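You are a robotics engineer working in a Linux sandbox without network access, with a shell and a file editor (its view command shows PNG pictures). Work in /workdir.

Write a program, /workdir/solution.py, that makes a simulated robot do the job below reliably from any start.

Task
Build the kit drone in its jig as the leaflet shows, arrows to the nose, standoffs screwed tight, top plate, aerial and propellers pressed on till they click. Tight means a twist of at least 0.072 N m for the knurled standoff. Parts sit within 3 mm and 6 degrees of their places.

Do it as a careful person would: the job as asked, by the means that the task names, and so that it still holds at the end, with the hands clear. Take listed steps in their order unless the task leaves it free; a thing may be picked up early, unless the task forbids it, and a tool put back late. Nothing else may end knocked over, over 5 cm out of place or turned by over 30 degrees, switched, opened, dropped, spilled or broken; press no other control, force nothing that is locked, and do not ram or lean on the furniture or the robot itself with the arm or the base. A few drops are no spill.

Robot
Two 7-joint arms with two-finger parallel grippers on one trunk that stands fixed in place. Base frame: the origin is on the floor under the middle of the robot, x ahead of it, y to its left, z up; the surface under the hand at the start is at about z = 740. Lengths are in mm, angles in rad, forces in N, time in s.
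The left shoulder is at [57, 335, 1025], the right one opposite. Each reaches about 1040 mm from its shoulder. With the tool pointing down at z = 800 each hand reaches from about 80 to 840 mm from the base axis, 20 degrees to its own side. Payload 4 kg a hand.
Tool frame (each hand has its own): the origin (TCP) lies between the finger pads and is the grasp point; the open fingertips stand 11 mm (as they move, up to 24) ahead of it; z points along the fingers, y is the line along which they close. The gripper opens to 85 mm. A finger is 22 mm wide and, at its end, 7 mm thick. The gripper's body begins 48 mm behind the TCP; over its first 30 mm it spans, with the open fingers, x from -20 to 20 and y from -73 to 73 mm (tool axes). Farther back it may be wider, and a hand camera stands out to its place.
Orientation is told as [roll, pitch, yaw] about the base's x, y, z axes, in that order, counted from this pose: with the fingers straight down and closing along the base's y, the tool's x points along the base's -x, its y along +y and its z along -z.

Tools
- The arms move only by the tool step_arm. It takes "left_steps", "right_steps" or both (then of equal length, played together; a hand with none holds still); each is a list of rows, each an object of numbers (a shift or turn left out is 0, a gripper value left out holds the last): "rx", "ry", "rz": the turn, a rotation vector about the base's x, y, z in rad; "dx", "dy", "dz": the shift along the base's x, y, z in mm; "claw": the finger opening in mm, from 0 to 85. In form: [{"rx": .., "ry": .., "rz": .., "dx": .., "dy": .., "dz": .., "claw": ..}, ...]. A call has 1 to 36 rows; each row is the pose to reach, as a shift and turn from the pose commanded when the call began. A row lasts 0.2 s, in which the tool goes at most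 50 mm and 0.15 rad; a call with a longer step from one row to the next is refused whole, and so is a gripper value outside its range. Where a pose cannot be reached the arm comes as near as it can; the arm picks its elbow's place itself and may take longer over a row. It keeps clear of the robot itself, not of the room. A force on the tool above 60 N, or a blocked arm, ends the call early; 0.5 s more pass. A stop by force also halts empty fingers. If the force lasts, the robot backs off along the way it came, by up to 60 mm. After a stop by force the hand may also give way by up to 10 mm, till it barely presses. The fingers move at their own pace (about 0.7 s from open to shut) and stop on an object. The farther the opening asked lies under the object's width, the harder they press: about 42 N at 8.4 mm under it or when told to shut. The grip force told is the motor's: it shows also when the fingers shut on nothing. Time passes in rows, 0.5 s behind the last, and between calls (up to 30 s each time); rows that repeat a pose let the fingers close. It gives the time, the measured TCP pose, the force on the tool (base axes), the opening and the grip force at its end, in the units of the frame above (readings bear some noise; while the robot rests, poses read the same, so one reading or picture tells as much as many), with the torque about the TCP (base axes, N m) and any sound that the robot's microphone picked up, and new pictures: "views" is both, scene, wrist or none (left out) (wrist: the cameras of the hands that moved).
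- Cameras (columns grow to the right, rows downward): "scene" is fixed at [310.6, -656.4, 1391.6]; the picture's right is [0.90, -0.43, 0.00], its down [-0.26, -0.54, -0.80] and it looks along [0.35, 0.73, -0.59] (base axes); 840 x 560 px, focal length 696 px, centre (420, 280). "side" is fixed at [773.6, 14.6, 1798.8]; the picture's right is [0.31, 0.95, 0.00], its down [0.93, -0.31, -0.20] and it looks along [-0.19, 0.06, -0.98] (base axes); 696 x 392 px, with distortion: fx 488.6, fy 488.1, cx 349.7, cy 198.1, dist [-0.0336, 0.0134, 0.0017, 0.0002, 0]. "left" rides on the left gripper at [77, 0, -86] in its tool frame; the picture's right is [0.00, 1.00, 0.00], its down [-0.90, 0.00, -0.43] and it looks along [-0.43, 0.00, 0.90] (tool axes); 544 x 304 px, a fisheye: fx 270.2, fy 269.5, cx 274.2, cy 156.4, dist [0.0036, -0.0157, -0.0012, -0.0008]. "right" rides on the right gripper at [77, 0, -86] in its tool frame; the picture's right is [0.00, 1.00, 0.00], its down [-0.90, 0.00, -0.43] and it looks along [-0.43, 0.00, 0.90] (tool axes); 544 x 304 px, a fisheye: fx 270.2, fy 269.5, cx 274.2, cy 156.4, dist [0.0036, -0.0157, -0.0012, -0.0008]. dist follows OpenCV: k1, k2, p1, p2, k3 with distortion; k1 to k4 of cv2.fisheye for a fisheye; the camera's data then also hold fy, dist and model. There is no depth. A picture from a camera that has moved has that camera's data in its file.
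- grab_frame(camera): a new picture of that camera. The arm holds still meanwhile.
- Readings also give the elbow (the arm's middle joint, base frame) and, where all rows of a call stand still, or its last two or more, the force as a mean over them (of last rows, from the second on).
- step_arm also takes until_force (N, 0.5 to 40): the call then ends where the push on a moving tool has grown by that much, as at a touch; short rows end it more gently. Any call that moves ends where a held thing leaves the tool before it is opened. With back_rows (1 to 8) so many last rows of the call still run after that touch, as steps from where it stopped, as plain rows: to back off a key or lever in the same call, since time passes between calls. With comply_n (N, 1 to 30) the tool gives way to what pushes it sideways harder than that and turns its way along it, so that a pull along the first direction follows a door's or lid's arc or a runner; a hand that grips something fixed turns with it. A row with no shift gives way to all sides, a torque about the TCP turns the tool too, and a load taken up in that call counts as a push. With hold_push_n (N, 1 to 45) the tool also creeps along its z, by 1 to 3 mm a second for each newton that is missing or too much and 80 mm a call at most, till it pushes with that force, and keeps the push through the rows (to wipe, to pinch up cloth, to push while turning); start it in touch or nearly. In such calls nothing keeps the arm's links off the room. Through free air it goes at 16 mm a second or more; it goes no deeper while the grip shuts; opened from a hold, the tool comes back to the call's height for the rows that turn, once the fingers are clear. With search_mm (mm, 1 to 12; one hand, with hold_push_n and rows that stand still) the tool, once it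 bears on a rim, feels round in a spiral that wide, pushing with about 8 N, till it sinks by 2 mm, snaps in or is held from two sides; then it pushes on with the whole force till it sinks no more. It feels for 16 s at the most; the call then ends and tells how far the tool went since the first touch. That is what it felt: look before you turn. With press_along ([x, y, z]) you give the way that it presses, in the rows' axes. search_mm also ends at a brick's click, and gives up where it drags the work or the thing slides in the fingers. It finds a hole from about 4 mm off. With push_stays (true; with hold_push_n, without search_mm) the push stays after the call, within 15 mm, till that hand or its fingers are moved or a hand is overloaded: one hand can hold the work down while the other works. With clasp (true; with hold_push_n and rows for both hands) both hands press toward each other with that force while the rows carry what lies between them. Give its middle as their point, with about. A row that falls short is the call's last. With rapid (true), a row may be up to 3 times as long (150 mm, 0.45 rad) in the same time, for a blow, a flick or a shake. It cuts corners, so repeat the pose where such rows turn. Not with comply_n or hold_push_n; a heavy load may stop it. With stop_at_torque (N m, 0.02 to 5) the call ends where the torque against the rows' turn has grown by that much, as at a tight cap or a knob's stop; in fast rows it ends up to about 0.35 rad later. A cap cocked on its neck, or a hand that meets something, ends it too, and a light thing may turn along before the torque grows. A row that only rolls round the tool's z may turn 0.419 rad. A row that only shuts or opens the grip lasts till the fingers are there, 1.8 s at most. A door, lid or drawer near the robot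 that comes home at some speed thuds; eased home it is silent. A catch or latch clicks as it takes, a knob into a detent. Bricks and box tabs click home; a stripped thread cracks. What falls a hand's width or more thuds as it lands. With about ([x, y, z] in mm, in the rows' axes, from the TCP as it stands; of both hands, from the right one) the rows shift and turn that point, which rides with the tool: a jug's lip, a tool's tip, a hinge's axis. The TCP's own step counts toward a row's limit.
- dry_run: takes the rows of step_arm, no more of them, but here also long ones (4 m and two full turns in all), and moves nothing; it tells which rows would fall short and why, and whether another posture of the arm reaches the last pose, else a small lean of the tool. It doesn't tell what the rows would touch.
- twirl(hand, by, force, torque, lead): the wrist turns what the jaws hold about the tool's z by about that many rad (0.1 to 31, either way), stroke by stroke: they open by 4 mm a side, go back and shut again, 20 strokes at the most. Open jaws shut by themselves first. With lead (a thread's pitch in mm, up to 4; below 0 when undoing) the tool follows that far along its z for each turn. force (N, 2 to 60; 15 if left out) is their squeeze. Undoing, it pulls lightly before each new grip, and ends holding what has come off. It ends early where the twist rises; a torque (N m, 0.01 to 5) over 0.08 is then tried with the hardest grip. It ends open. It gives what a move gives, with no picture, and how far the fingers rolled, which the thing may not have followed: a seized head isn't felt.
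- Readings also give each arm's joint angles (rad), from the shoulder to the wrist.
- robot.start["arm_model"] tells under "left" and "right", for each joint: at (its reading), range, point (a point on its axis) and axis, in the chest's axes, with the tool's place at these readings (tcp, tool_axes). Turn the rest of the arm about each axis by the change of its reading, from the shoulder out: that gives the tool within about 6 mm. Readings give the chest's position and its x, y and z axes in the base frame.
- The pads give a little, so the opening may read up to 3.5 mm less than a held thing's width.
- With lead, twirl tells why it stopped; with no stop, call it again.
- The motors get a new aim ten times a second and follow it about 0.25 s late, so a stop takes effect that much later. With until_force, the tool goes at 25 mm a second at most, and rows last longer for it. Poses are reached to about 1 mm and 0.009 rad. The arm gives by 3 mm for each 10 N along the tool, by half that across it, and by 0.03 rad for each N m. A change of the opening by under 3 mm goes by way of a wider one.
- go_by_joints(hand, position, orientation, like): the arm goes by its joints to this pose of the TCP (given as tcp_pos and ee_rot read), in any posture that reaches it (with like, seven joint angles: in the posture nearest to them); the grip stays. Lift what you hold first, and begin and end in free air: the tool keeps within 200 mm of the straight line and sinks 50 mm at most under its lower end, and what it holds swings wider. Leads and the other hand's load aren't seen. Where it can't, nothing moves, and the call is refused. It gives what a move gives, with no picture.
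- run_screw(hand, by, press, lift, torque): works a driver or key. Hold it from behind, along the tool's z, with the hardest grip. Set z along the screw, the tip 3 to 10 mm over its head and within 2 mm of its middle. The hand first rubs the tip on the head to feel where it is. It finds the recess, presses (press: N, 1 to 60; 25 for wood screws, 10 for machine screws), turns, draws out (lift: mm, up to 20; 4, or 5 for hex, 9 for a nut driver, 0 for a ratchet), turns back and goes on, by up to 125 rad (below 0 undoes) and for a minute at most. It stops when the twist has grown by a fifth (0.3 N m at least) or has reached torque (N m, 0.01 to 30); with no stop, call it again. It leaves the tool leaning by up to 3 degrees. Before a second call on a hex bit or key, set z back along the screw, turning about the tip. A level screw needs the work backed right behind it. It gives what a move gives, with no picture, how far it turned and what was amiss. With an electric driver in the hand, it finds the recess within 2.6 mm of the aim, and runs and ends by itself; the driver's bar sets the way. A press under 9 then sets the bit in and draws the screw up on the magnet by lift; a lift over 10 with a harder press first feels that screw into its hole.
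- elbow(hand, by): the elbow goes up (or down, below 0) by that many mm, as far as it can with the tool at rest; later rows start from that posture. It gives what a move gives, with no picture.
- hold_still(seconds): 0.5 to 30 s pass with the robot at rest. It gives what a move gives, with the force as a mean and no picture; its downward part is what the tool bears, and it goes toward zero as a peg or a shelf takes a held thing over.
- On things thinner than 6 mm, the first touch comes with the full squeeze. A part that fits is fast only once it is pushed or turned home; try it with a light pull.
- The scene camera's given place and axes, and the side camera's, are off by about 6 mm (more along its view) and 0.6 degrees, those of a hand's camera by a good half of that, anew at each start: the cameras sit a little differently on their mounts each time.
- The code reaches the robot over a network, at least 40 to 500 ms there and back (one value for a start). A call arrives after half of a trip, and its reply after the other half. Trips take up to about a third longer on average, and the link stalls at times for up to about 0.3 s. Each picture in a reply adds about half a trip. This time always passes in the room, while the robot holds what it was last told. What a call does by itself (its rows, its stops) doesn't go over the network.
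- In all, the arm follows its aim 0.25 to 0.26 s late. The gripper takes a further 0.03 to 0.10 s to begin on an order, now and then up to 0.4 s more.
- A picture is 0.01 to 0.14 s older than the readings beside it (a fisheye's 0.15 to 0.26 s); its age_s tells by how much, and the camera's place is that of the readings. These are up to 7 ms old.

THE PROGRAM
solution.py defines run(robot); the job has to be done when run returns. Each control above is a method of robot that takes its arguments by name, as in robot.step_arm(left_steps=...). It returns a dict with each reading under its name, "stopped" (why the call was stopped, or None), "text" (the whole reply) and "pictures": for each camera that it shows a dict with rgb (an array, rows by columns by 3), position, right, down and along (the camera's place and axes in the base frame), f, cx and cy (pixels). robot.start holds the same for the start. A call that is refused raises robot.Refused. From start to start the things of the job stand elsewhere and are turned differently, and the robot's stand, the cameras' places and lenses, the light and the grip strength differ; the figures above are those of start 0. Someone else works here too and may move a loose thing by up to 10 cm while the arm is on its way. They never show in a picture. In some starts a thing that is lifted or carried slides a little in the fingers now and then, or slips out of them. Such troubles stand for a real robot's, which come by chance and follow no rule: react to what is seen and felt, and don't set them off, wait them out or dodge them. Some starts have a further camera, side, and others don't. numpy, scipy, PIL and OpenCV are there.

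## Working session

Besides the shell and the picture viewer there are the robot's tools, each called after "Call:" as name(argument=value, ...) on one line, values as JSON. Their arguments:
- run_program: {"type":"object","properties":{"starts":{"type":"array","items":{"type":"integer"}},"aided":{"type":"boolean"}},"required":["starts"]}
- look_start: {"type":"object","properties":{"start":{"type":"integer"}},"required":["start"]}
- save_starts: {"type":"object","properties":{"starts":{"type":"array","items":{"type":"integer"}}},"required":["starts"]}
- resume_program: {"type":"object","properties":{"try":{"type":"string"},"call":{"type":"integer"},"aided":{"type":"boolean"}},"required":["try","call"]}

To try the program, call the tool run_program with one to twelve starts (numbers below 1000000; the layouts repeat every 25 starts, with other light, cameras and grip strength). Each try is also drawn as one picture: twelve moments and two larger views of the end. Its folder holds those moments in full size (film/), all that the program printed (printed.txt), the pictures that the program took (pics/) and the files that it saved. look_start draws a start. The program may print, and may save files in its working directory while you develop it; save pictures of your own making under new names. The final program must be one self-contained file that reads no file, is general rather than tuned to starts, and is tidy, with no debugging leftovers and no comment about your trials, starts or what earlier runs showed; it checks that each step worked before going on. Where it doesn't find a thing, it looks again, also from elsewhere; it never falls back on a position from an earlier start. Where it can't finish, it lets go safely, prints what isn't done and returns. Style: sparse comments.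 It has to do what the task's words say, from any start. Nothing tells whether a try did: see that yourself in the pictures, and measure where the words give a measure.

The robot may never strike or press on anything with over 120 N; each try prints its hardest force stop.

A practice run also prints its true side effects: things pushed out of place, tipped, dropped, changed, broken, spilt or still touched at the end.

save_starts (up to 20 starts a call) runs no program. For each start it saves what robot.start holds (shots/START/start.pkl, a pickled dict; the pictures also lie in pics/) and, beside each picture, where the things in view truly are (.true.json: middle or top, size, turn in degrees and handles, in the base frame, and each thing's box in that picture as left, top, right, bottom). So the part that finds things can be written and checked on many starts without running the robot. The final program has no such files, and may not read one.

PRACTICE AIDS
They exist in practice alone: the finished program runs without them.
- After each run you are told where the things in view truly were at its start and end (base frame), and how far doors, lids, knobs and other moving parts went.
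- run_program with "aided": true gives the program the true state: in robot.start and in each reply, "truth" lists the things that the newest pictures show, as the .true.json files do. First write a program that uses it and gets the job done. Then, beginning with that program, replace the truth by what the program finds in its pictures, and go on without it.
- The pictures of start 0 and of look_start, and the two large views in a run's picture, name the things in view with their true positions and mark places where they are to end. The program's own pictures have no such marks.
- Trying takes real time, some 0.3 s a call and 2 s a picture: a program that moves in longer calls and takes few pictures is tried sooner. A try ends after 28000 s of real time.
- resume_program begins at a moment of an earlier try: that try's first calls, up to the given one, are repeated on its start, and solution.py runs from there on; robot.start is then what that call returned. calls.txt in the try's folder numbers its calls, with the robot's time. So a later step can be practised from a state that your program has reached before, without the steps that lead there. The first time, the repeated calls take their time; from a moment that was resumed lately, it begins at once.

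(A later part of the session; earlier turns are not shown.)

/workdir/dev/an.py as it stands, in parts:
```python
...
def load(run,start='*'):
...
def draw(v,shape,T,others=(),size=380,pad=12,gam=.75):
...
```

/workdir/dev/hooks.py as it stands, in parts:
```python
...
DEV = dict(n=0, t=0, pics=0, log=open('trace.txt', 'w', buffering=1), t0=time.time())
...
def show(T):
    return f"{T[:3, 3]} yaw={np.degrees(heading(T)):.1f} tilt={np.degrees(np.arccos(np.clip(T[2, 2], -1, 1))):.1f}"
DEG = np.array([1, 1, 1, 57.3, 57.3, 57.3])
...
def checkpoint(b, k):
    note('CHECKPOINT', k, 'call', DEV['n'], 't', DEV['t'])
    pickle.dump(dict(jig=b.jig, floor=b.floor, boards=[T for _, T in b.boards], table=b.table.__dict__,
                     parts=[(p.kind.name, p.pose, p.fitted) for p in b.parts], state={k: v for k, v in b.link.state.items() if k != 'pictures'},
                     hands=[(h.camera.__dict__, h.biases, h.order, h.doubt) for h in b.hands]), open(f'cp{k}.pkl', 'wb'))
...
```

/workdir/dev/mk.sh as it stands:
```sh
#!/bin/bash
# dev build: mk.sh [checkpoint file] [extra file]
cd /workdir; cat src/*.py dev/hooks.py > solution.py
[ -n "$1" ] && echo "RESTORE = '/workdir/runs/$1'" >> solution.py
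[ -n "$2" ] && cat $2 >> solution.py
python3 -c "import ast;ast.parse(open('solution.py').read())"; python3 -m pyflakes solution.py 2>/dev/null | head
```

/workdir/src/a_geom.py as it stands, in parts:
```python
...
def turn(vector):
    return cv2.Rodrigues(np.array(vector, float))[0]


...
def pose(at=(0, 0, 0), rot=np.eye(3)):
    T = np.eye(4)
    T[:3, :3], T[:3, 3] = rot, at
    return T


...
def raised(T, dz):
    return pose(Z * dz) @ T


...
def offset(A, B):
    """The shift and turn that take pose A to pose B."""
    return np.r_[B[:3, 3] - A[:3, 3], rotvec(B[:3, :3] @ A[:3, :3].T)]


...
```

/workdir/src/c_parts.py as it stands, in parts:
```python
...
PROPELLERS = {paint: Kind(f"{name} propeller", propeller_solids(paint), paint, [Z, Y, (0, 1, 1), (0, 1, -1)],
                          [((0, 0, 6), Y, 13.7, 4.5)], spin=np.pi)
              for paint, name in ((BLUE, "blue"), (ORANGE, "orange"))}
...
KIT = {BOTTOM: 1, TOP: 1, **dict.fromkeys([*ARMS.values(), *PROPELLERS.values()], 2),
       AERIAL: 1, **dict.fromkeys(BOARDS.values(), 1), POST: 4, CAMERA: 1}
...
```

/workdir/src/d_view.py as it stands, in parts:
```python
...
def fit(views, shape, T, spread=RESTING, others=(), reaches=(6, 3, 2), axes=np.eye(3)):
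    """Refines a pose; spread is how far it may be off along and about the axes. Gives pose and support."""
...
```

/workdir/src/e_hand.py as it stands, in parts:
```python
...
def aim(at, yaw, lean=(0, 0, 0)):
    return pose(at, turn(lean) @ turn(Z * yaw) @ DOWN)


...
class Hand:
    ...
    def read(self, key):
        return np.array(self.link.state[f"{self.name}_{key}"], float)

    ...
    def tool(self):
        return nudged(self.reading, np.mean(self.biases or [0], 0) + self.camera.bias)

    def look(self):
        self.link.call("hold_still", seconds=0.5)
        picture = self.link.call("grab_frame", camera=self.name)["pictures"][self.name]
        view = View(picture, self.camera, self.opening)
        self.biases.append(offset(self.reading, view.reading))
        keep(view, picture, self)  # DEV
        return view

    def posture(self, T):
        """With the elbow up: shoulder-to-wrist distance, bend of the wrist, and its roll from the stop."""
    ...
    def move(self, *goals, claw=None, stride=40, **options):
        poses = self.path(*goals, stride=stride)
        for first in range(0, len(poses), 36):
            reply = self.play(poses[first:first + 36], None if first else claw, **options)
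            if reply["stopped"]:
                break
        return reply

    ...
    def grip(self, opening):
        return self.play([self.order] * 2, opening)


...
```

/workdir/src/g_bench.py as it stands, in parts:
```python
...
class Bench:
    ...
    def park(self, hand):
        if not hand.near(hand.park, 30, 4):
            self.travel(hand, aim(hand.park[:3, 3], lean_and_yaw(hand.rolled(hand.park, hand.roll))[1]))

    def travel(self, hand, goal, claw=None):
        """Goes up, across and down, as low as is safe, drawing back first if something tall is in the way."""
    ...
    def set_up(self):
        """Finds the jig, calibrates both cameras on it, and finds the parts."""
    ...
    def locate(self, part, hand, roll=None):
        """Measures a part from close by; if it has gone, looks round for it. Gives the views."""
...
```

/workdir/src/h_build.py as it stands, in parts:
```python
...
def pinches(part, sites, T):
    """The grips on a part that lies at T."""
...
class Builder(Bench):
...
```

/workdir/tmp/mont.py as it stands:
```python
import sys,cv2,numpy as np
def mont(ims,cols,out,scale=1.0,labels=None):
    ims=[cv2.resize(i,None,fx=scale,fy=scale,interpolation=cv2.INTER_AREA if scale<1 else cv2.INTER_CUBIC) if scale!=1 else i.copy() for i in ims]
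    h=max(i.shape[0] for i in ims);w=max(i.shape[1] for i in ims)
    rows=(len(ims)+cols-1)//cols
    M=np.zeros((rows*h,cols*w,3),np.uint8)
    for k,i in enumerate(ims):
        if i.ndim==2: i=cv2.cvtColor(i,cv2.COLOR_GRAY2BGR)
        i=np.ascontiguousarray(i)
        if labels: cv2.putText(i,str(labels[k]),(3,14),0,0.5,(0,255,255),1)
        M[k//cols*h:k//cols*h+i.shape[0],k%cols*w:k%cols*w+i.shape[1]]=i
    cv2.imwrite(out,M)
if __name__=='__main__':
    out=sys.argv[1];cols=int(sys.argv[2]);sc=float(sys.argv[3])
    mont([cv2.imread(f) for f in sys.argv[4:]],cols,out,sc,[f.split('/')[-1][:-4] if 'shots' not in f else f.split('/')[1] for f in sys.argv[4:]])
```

```bash
cd /workdir && grep '^#' runs/018_start101/trace.txt | grep -v 'stock\|plan\|hover' | sed 's/  */ /g; s/the twist at the wrist rose to the//; s/yaw=.*tilt/tilt/' | cut -c3-130 | grep -v '^spot'
```

```text
jig [561.09 -79.53 750.01] tilt=0.0 0.8190094351811524
CHECKPOINT 0 call 110 t 188.2
inhand bottom plate 0.65 [-0.02 0.18 0.02 0.09 0.15 0.25] 126
inhand bottom plate 0.59 [0.06 0.12 0.02 0.13 0.33 0.23] 130
slide 0.19
peck bottom plate [0 0] [-0.03 0.35 0.19] [-1.3 0.1 4.1] None
inspect bottom plate 0.75 [ 0.25 0.46 0.31 -0.01 0.01 -0.01]
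CHECKPOINT 1 call 144 t 265.9
inhand blue arm 0.64 [ 0.09 -0.04 -0. -0.06 -0.34 -0.38] 157
inhand blue arm 0.71 [ 0.09 0.05 -0.01 -0.08 -0.42 -0.28] 161
slide 0.15
peck blue arm [0 0] [ 0.95 0.27 -0.07] [-1.3 -0.1 4.4] None
inspect blue arm 0.77 [ 1.18 -0.69 -0.14 -0. -0.03 -0.16]
CHECKPOINT 2 call 172 t 303.8
inhand orange arm 0.64 [-0.13 -0.04 -0. -0.04 0.04 -0.1 ] 188
inhand orange arm 0.70 [-0.13 0.22 -0. 0.09 0.05 0.12] 193
slide 0.30
peck orange arm [0 0] [-0.18 -0.18 0.36] [-0.3 1.5 4. ] None
inspect orange arm 0.76 [-0.69 0.9 0.32 0. -0.02 -0.25]
CHECKPOINT 3 call 204 t 353.8
inhand orange arm 0.60 [-0.2 0.04 0.01 -0.17 -0.15 0.13] 219
inhand orange arm 0.56 [ 0.68 0.2 -0.02 0.03 0.82 0. ] 223
slide 1.88
peck orange arm [0 0] [0.83 0.53 0.22] [ 0.2 -0.5 3.7] None
inspect orange arm 0.73 [ 0.63 0.23 -0.38 0.02 -0.02 0.29]
CHECKPOINT 4 call 238 t 409.1
inhand blue arm 0.62 [-0.02 0.03 -0.01 -0.05 -0.23 -0.05] 254
inhand blue arm 0.67 [ 0.05 0.2 -0.01 -0.04 -0.18 0.14] 259
slide 0.22
peck blue arm [0 0] [ 1.01 -0.67 0.18] [-2. 2.3 3.8] None
inspect blue arm 0.81 [ 1.08 -0.3 0.12 -0.05 -0. -0.06]
CHECKPOINT 5 call 270 t 456.7
inhand standoff 0.59 [-0.07 0.38 0. -0.07 -0.27 -0.93] 286
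inhand standoff 0.38 [-0.21 0.25 0. -0.02 -0.68 0.01] 290
slide 0.29
peck standoff [0 0] [-0.37 0.59 5.08] [ 0.3 -1.9 0.4] None
screw 7  torque asked for
inspect standoff 0.63 [ 0.42 -0.35 0.38 -0. 0.01 0. ]
CHECKPOINT 6 call 326 t 599.9
inhand standoff 0.53 [-0.31 0.4 0. 0.05 0.77 -2.36] 339
inhand standoff 0.39 [-0.55 0.52 0. 0.02 0.59 -2.1 ] 343
slide 0.29
peck standoff [0 0] [-0.39 0.56 4.66] [ 0.9 0.1 -0.1] None
screw 7  torque asked for
inspect standoff 0.67 [-0.51 0.02 0.63 -0. 0.01 -0. ]
CHECKPOINT 7 call 379 t 742.4
inhand standoff 0.56 [-0.92 0.36 0. -0.03 0.37 0.89] 394
inhand standoff 0.46 [-0.76 0.32 -0. 0.01 1.01 0.22] 398
slide 0.24
peck standoff [0 0] [ 0.57 -0.02 4.55] [-0.5 -0.6 0.7] None
screw 7  torque asked for
inspect standoff 0.76 [-0.06 0.34 0.65 0. 0.01 0. ]
CHECKPOINT 8 call 434 t 894.5
inhand standoff 0.51 [ 0.09 0.69 0. -0.07 0.4 -0.29] 447
inhand standoff 0.48 [-0.09 0.45 0. 0.02 -0.08 -1.39] 452
slide 0.41
peck standoff [0 0] [-0.17 1.3 8.77] [ 0.8 -0.2 0.3] None
peck standoff [0 0] [-0.07 1.4 8.97] [ 0.8 -0.1 1.4] None
peck standoff [0.35 1.25] [0.43 1.6 8.87] [-0.9 0.1 0.1] None
peck standoff [-1.1 -0.69] [-0.67 -0.5 4.57] [ 0.5 -0.4 0.6] None
screw 7  torque asked for
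inspect standoff 0.65 [-0.04 0.31 0.53 0.01 -0. 0. ]
CHECKPOINT 9 call 497 t 1052.7
inhand motor board 0.62 [-0.26 0.26 0. -0.01 -0.8 -0.12] 510
inhand motor board 0.58 [-0.24 0.34 0. 0.03 -0.25 0.1 ] 514
slide 0.26
peck motor board [0 0] [-0.02 0.64 18.29] [-0.2 -0.4 -0.5] None
peck motor board [0 0] [-0.12 0.24 -0.01] [-1.6 -0.9 5.7] None
inspect motor board 0.54 [-0.31 0.47 -0.34 0.01 0.01 -0.4 ]
CHECKPOINT 10 call 528 t 1100.0
inhand flight controller 0.73 [-0.09 0.17 0.01 0.05 -0. -0.15] 546
inhand flight controller 0.70 [-0.07 0.27 0.01 -0.03 0.1 -0.12] 551
slide 0.12
peck flight controller [0 0] [ 1.16 -0.43 11.08] [0.4 0.7 1.4] None
peck flight controller [0 0] [ 0.76 -0.43 0.08] [-0.7 1.9 5.1] None
inspect flight controller 0.65 [ 0.66 -0.25 0.16 -0. 0. 0.05]
CHECKPOINT 11 call 568 t 1161.7
inhand camera 0.62 [-0.36 0.21 0.01 -0.04 -2.17 -0.3 ] 585
inhand camera 0.58 [-0.04 0.38 0. 0.12 0.33 0.25] 604
inhand camera 0.65 [-0.12 0.02 0.01 -0.13 -0.09 -0.19] 608
slide 0.53
peck camera [0 0] [ 0.58 0.41 -0.23] [-1.1 0.7 5.4] None
inspect camera 0.48 [ 0.51 0.25 -0.71 -0. -0. 1.04]
CHECKPOINT 12 call 623 t 1247.3
inhand top plate 0.70 [ 0.75 0.24 -0.02 0.19 0.29 0.44] 636
inhand top plate 0.69 [ 0.74 0.21 -0.02 0.2 0.41 0.5 ] 640
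slide 0.10
peck top plate [0 0] [ 0.58 -0.11 0.7 ] [-2. -0.5 5.3] snap
inspect top plate 0.79 [-0.13 -0.35 0.41 -0. -0.04 -0.09]
CHECKPOINT 13 call 651 t 1295.0
inhand aerial 0.62 [ 0.6 -0.34 -0. 0.28 0.27 -0.47] 665
inhand aerial 0.57 [ 0.35 -0.01 -0. 0.12 0.04 3.33] 669
slide 0.71
peck aerial [0 0] [0.33 0.96 5.06] [ 0.2 -0.2 -0.3] None
inspect aerial 0.67 [-0.38 0.36 -0.82 -0. 0.01 -0. ]
CHECKPOINT 14 call 684 t 1337.6
motor [ 1.12 1.21 -0. -0.01 -0.01 -1.77]
inhand orange propeller 0.77 [ 0.21 0.26 -0.01 0.08 0.04 -0.09] 706
inhand orange propeller 0.73 [ 0.17 0.22 -0.01 0.05 0.23 -0.08] 710
slide 0.21
peck orange propeller [0 0] [ 0.44 -0.14 0.78] [ 0.1 -1.1 -0.5] snap
inspect orange propeller 0.61 [ 0.35 -0.28 0.65 0.01 0. 0.28]
CHECKPOINT 15 call 720 t 1388.3
motor [ 0.41 0.17 -0.04 0.03 -0.03 0.66]
inhand orange propeller 0.75 [ 0.62 0.28 -0.01 0.15 -0.35 0.04] 740
inhand orange propeller 0.63 [ 0.6 0.28 -0.01 0.07 -0.21 -0.03] 744
slide 0.16
peck orange propeller [0 0] [-0.05 0.33 0.24] [ 0.8 -1.6 -0.8] snap
inspect orange propeller 0.64 [-0.53 0.74 0.77 -0. -0. 0.25]
CHECKPOINT 16 call 754 t 1436.2
motor [-0.86 0.48 0.39 -0.03 -0.08 -0.71]
inhand blue propeller 0.83 [-0.02 0.27 -0.01 -0.13 -0.11 -0.05] 777
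inhand blue propeller 0.73 [-0.06 0.26 -0.01 -0.08 -0.15 -0.07] 781
slide 0.05
peck blue propeller [0 0] [ 0.19 -0.37 0.77] [-0.3 0.5 1.5] snap
inspect blue propeller 0.70 [-0.04 -0.56 1.09 -0.01 -0. -0.3 ]
CHECKPOINT 17 call 791 t 1486.0
motor [ 1.03 -0.54 -0.14 -0.07 -0.03 -1.54]
inhand blue propeller 0.39 [-0.28 -0.65 -0. -0.07 1.17 -4.08] 814
inhand blue propeller 0.38 [-0.56 0.19 0. 0.02 -1.63 -1.49] 819
slide 3.68
peck blue propeller [0 0] [ 1.58 -0.58 10.22] [-1.1 -0.6 0.3] None
peck blue propeller [0 0] [ 0.38 -0.08 0.52] [-0.4 0.1 1.3] snap
inspect blue propeller 0.66 [ 0.13 -0.39 0.85 -0. -0. 5.83]
inhand blue propeller 0.76 [ 0.11 0.25 -0.02 -0.05 -0.23 -0.01] 846
inhand blue propeller 0.78 [-0.34 0.21 -0.02 -0.07 -6.65 -0.16] 851
slide 6.42
peck blue propeller [0 0] [-0.4 -0.15 1.65] [0.1 0.8 0.9] None
inspect blue propeller 0.06 [-0.36 1.36 0.37 -0. -0.01 -2.18]
SETBACK the fingers did not close well on the blue propeller
inhand blue propeller 0.64 [ 0.5 0.2 -0.01 -0. 0.35 0.28] 902
SETBACK the blue propeller did not come up
```

```bash
cd /workdir && cat >> dev/an.py <<'E'
def helds(run,start):
    H={}
    with open(glob.glob(f'/workdir/runs/{run:03d}_start{start}/held.pkl')[0],'rb') as f:
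        while True:
            try: n,k,h=pickle.load(f)
            except EOFError: return H
            H[n]=(next(x for x in KIT if x.name==k),h)
E
awk '/CHECKPOINT 17/{f=1} f' runs/018_start101/trace.txt | head -34 | grep -v 'hold_still\|grab_frame' | sed 's/ q=.*//' | cut -c1-230 | tail -12; python3 - <<'E'
exec(open('/workdir/dev/an.py').read())
V=load(18,101);H=helds(18,101)
ims=[V[n].rgb[...,::-1] for n in V if 800<n<815][-3:]+[V[n].rgb[...,::-1] for n in (819,219,223)]
ims+=[draw(V[n],H[n][0].shape,V[n].tool@H[n][1],size=544)[120:424] for n in (819,219,223)]
mont(ims,3,'tmp/a.png')
E
```

```text
# plan blue propeller left 4.85 0.94 w=13.7
805 t=1507.5 step_arm right n=9 {} d=[-302.79 -163.04  129.45] claw=None p=[298.9, -467.7, 958.2] r=[0.0, -0.002, 1.58] F=[0.0, 1.1, -0.4] M=[0.02, 0.03, 0.01] o=84.9 g=0.0
806 t=1508.4 step_arm right n=1 {} d=[ 0.94 -2.62  1.63] claw=None p=[300.4, -471.3, 960.3] r=[0.002, -0.002, 1.581] F=[-0.5, 0.6, -0.3] M=[0.05, 0.03, 0.02] o=84.9 g=0.0 
807 t=1513.8 step_arm left n=19 {} d=[ 302.8  -763.53 -137.18] claw=27.7 p=[604.8, -293.8, 823.9] r=[-0.005, -0.785, -1.545] F=[0.5, 0.3, -0.5] M=[0.0, -0.01, 0.01] o=28.3 g=0.0
808 t=1515.5 step_arm left n=1 {} d=[-2.4   0.2  -1.64] claw=None p=[601.3, -293.8, 820.8] r=[-0.005, -0.785, -1.545] F=[-0.5, -0.4, 0.2] M=[0.0, 0.02, -0.01] o=28.3 g=0.0 
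# hover blue propeller 0.84 [ 0.08 -0.41  0.01  0.02 -0.    0.06]
811 t=1519.5 step_arm left n=10 {'until_force': 4} d=[  0.57   0.1  -49.24] claw=None p=[599.4, -292.8, 770.9] r=[0.002, -0.782, -1.543] F=[0.5, 0.2, -0.7] M=[-0.03, 0.01, -0.01] o=28.3 g=0.0
812 t=1520.9 step_arm left n=2 {} d=[0. 0. 0.] claw=4.699999999999999 p=[599.5, -292.8, 771.1] r=[0.002, -0.782, -1.543] F=[0.1, 0.1, 1.1] M=[-0.01, 0.01, 0.02] o=14.0 g=26.8 
# inhand blue propeller 0.39 [-0.28 -0.65 -0.   -0.07  1.17 -4.08] 814
815 t=1524.0 step_arm left n=5 {'until_force': 15} d=[ 0.  0. 25.] claw=None p=[599.3, -292.8, 796.5] r=[0.002, -0.782, -1.545] F=[0.7, 0.1, 0.5] M=[-0.06, 0.0, -0.01] o=14.0 g=25.9
816 t=1530.0 step_arm left n=25 {} d=[ 48.73 305.99  27.24] claw=None p=[647.8, 14.9, 824.7] r=[0.004, -0.787, -2.178] F=[0.4, 0.0, 0.5] M=[0.0, 0.0, -0.03] o=14.0 g=26.2
817 t=1530.8 step_arm left n=1 {} d=[ 0.3  -1.65 -1.17] claw=None p=[647.6, 12.5, 823.5] r=[0.0, -0.773, -2.175] F=[-0.3, -0.4, 0.4] M=[0.01, -0.02, -0.01] o=14.0 g=26.5 
```

View /workdir/tmp/a.png

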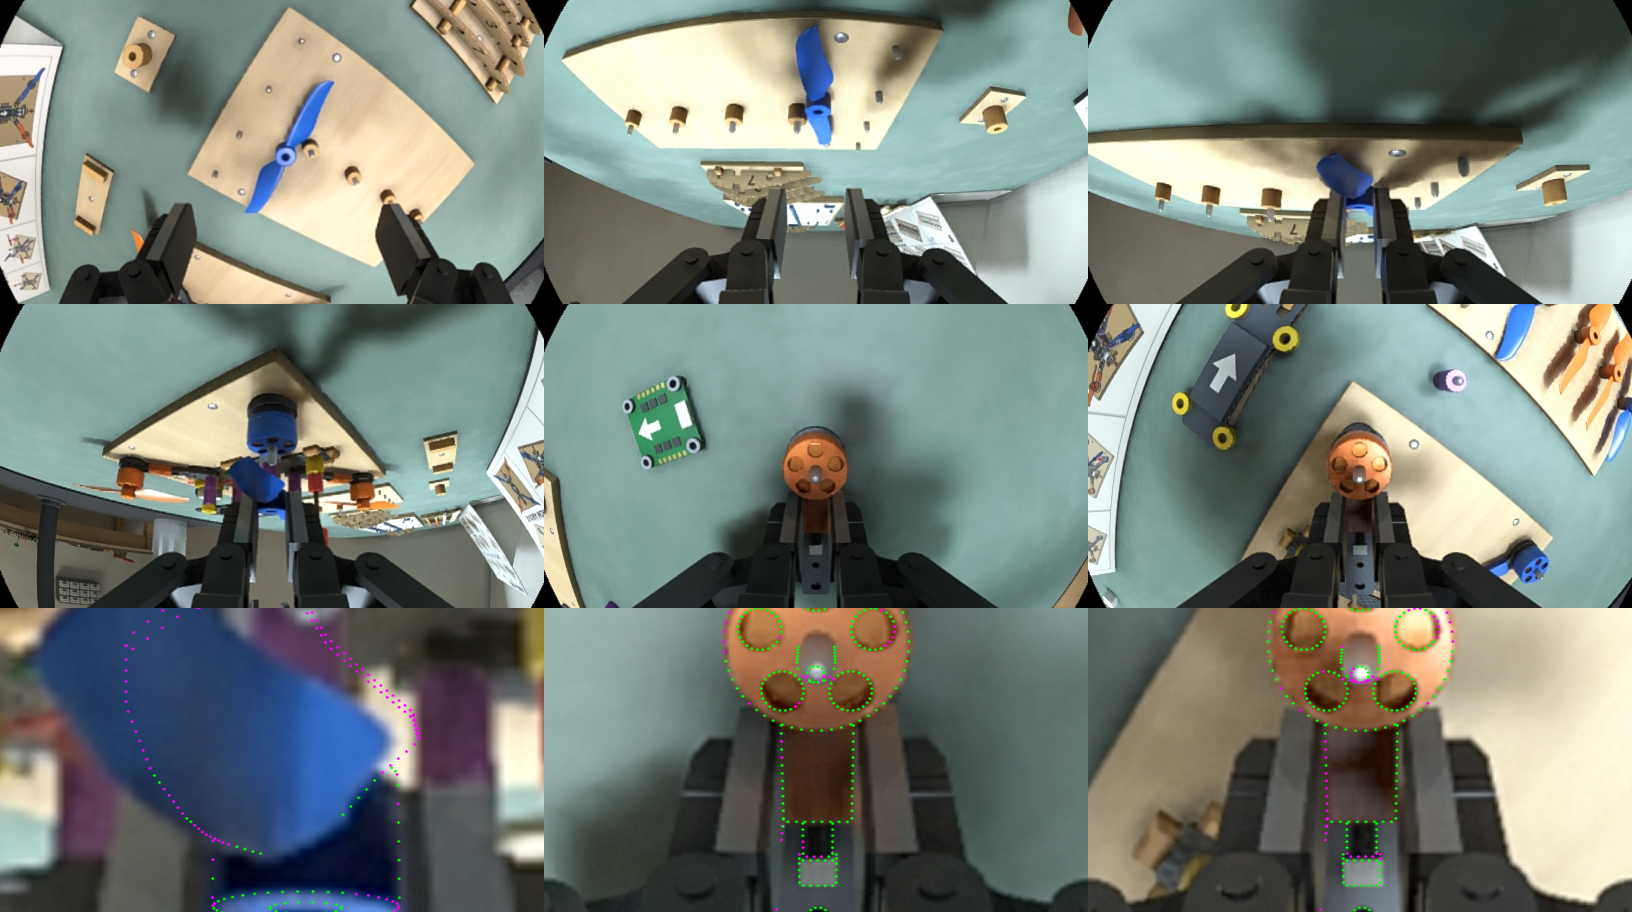

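```bash
cd /workdir && cat > tmp/e19.py <<'E'

def brief(h): print('  ',h.name,h.tool[:3,3],h.read('contact_force'),h.opening,h.read('gripper_force'),DEV['last'].split(']')[-1][-200:])
def run(robot):
    b=Builder(robot);l,r=b.hands
    b.set_up();checkpoint(b,0);print('cp',DEV['n'])
    b.park(l);b.park(r)
    M=np.array([470,0,950.])
    for dx in (30,0):
        A=aim(M+(dx,24,0),np.pi,(-1.4,0,0));B=aim(M+(0,-24,0),0,(1.4,0,0))
        print(l.posture(A),r.posture(B))
        l.move(A@pose(-Z*100),A,claw=14);brief(l);r.move(B@pose(-Z*100),claw=26);brief(r)
        for d in (40,20,10,3)+((-8,) if dx else ()):
            T=B@pose(-Z*d);r.move(T,stride=5,until_force=4);print(d,offset(T,r.tool)*DEG,offset(A,l.tool)[:3],DEV['last'].split(']')[-1][-200:])
        r.move(B@pose(-Z*100))
    l.move(A@pose(-Z*100),l.park);r.move(r.park)
    p=min([p for p in b.parts if p.kind is PROPELLERS[BLUE]],key=lambda p:p.pose[2,2]);h=r
    for x,y in ((26,.5),(36,2),(46,4)):
        b.locate(p,h);print(show(p.pose))
        g=min(pinches(p,[((x,y,5),turn(Z*.12)@Y,17,4)],p.pose),key=lambda g:g.cost)
        T=g.tool(p.pose);b.travel(h,raised(T,40),28);h.move(T,stride=5,until_force=4)
        for c in (10,5): h.grip(c);brief(h)
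        h.look();h.move(raised(T,25),stride=5);v=h.look();DEV['held'](v.n,p.kind.name,g.held);brief(h)
        h.move(T,stride=5,until_force=3);h.grip(28);h.move(raised(T,40))
E
bash dev/mk.sh "" tmp/e19.py
```

```text
(no output)
```

Call:
run_program(starts=[105], aided=true)

```text
start 105: the program crashed; ended at 287 s after 146 calls; force stops 0; side effects: none; picture: runs/019_start105/film.png
truly, at the start (base frame, mm): bottom plate middle [731.0, 61.0, 751.0], turned 0.0 degrees; motor arm middle [566.0, 130.0, 756.0], turned -94.0 degrees; motor arm middle [391.0, 65.0, 756.0], turned 178.0 degrees; motor arm middle [642.0, 162.0, 756.0], turned -109.0 degrees; motor arm middle [477.0, 200.0, 756.0], turned 46.0 degrees; motor board middle [748.0, 315.0, 744.0], turned -1.0 degrees; flight controller middle [766.0, 246.0, 744.0], turned -160.0 degrees; flight camera middle [665.0, 287.0, 749.0], turned 48.0 degrees; knurled standoff middle [343.0, -64.0, 756.0], turned -38.0 degrees; knurled standoff middle [402.0, -102.0, 756.0], turned -113.0 degrees; knurled standoff middle [648.0, -397.0, 756.0], turned 9.0 degrees; knurled standoff middle [428.0, -70.0, 756.0], turned -85.0 degrees; top plate middle [726.0, -120.0, 756.0], turned 0.0 degrees; plug-in aerial middle [721.0, -265.0, 784.0], turned -90.0 degrees; push-on propeller middle [515.0, -270.0, 761.0], turned -90.0 degrees; push-on propeller middle [435.0, -265.0, 745.0], turned -79.0 degrees
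truly, at the end (base frame, mm): bottom plate middle [731.0, 61.0, 751.0], turned 0.0 degrees; motor arm middle [566.0, 130.0, 756.0], turned -94.0 degrees; motor arm middle [391.0, 65.0, 756.0], turned 178.0 degrees; motor arm middle [642.0, 162.0, 756.0], turned -109.0 degrees; motor arm middle [477.0, 200.0, 756.0], turned 46.0 degrees; motor board middle [748.0, 315.0, 744.0], turned -1.0 degrees; flight controller middle [766.0, 246.0, 744.0], turned -160.0 degrees; flight camera middle [665.0, 287.0, 749.0], turned 48.0 degrees; knurled standoff middle [343.0, -64.0, 756.0], turned -38.0 degrees; knurled standoff middle [402.0, -102.0, 756.0], turned -113.0 degrees; knurled standoff middle [648.0, -397.0, 756.0], turned 9.0 degrees; knurled standoff middle [428.0, -70.0, 756.0], turned -85.0 degrees; top plate middle [726.0, -120.0, 756.0], turned 0.0 degrees; plug-in aerial middle [721.0, -265.0, 784.0], turned -90.0 degrees; push-on propeller middle [515.0, -270.0, 761.0], turned -90.0 degrees; push-on propeller middle [436.0, -266.0, 748.0], turned -84.0 degrees
cp 103
(np.float64(440.86044597902736), np.float64(1.4114805054955246), np.float64(1.9578510692971818)) (np.float64(410.90087795647196), np.float64(1.4072592838241753), np.float64(1.2622616557942892))
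   left [498.49  25.59 948.28] [0.1 0.  0. ] 13.5 0.1  
   right [ 468.78 -122.19  967.35] [ 0.   0.4 -0.1] 25.9 0.0  
40 [ 0.18  0.32 -0.44  0.01  0.07  0.06] [-1.81  1.29 -1.22]  
20 [-0.02  0.01 -0.04  0.01  0.19  0.06] [-1.81  1.29 -1.32]  o=25.9 g=0.1 
10 [ 0.98 -0.04  0.05  0.01  0.07  0.06] [-1.81  1.29 -1.32]  o=25.9 g=0.1 
3 [-0.32 -0.54  0.94  0.01  0.07  0.06] [-1.81  1.29 -1.32]  o=25.9 g=0.1 
-8 [-0.52 -0.48 -0.19  0.01  0.07  0.06] [-1.81  1.19 -1.32]  o=25.9 g=0.1 
(np.float64(410.9013663019714), np.float64(1.4071134795349596), np.float64(1.879339586341183)) (np.float64(410.90087795647196), np.float64(1.4072592838241753), np.float64(1.2622616557942892))
   left [469.49  23.59 950.88] [-0.1 -0.6 -1.4] 13.5 0.1  
   right [ 470.08 -121.79  967.15] [ 0.2 -0.3 -0.4] 25.9 0.2  o=25.9 g=0.2 
40 [-0.32  1.02 -0.14  0.01  0.07  0.06] [-0.21 -0.31  1.08]  
20 [-0.62 -0.59 -0.74  0.24 -0.33  0.06] [-0.21 -0.31  1.08]  o=25.9 g=0.0 
10 [ 0.18 -0.14 -0.45  0.24 -0.33  0.06] [-0.21 -0.31  1.08]  o=25.9 g=0.1 
3 [ 0.28 -0.04  0.34  0.01  0.07 -0.05] [-0.11 -0.31  1.08]  o=25.9 g=0.0 
[ 435.   -265.17  749.99] yaw=-72.2 tilt=180.0
   right [ 430.3  -238.58  765.05] [ 0.1  0.6 -0.3] 10.0 0.2  o=10.0 g=0.2 
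   right [ 430.4  -238.58  765.05] [-0.3  0.1  0.8] 6.0 0.0  o=6.0 g=0.0 
   right [ 430.19 -240.37  791.23] [ 1.2 -0.4 -0.3] 6.0 0.0 137 t=276.1 grab_frame right n=0 {} 
[ 440.45 -265.34  748.26] yaw=94.1 tilt=95.6
Traceback (most recent call last):
  File "solution.py", line 1627, in run
    g=min(pinches(p,[((x,y,5),turn(Z*.12)@Y,17,4)],p.pose),key=lambda g:g.cost)
ValueError: min() iterable argument is empty
```

```bash
cd /workdir && python3 - <<'E'
exec(open('/workdir/dev/an.py').read())
V=load(19,105);H=helds(19,105);ims=[]
for n,(k,h) in H.items():
    v=V[n];T,s=fit([v],k.shape,v.tool@h,(3,3,1,.3,.3,.3),reaches=(14,8,4,2));print(offset(v.tool@h,T)*DEG,s)
    ims+=[draw(v,k.shape,v.tool@h,size=450)]
mont(ims,3,'tmp/a.png')
E
```

```text
[ -3.35  -2.25  -0.2   31.05 -21.62   3.8 ] 0.14906245528879306
```

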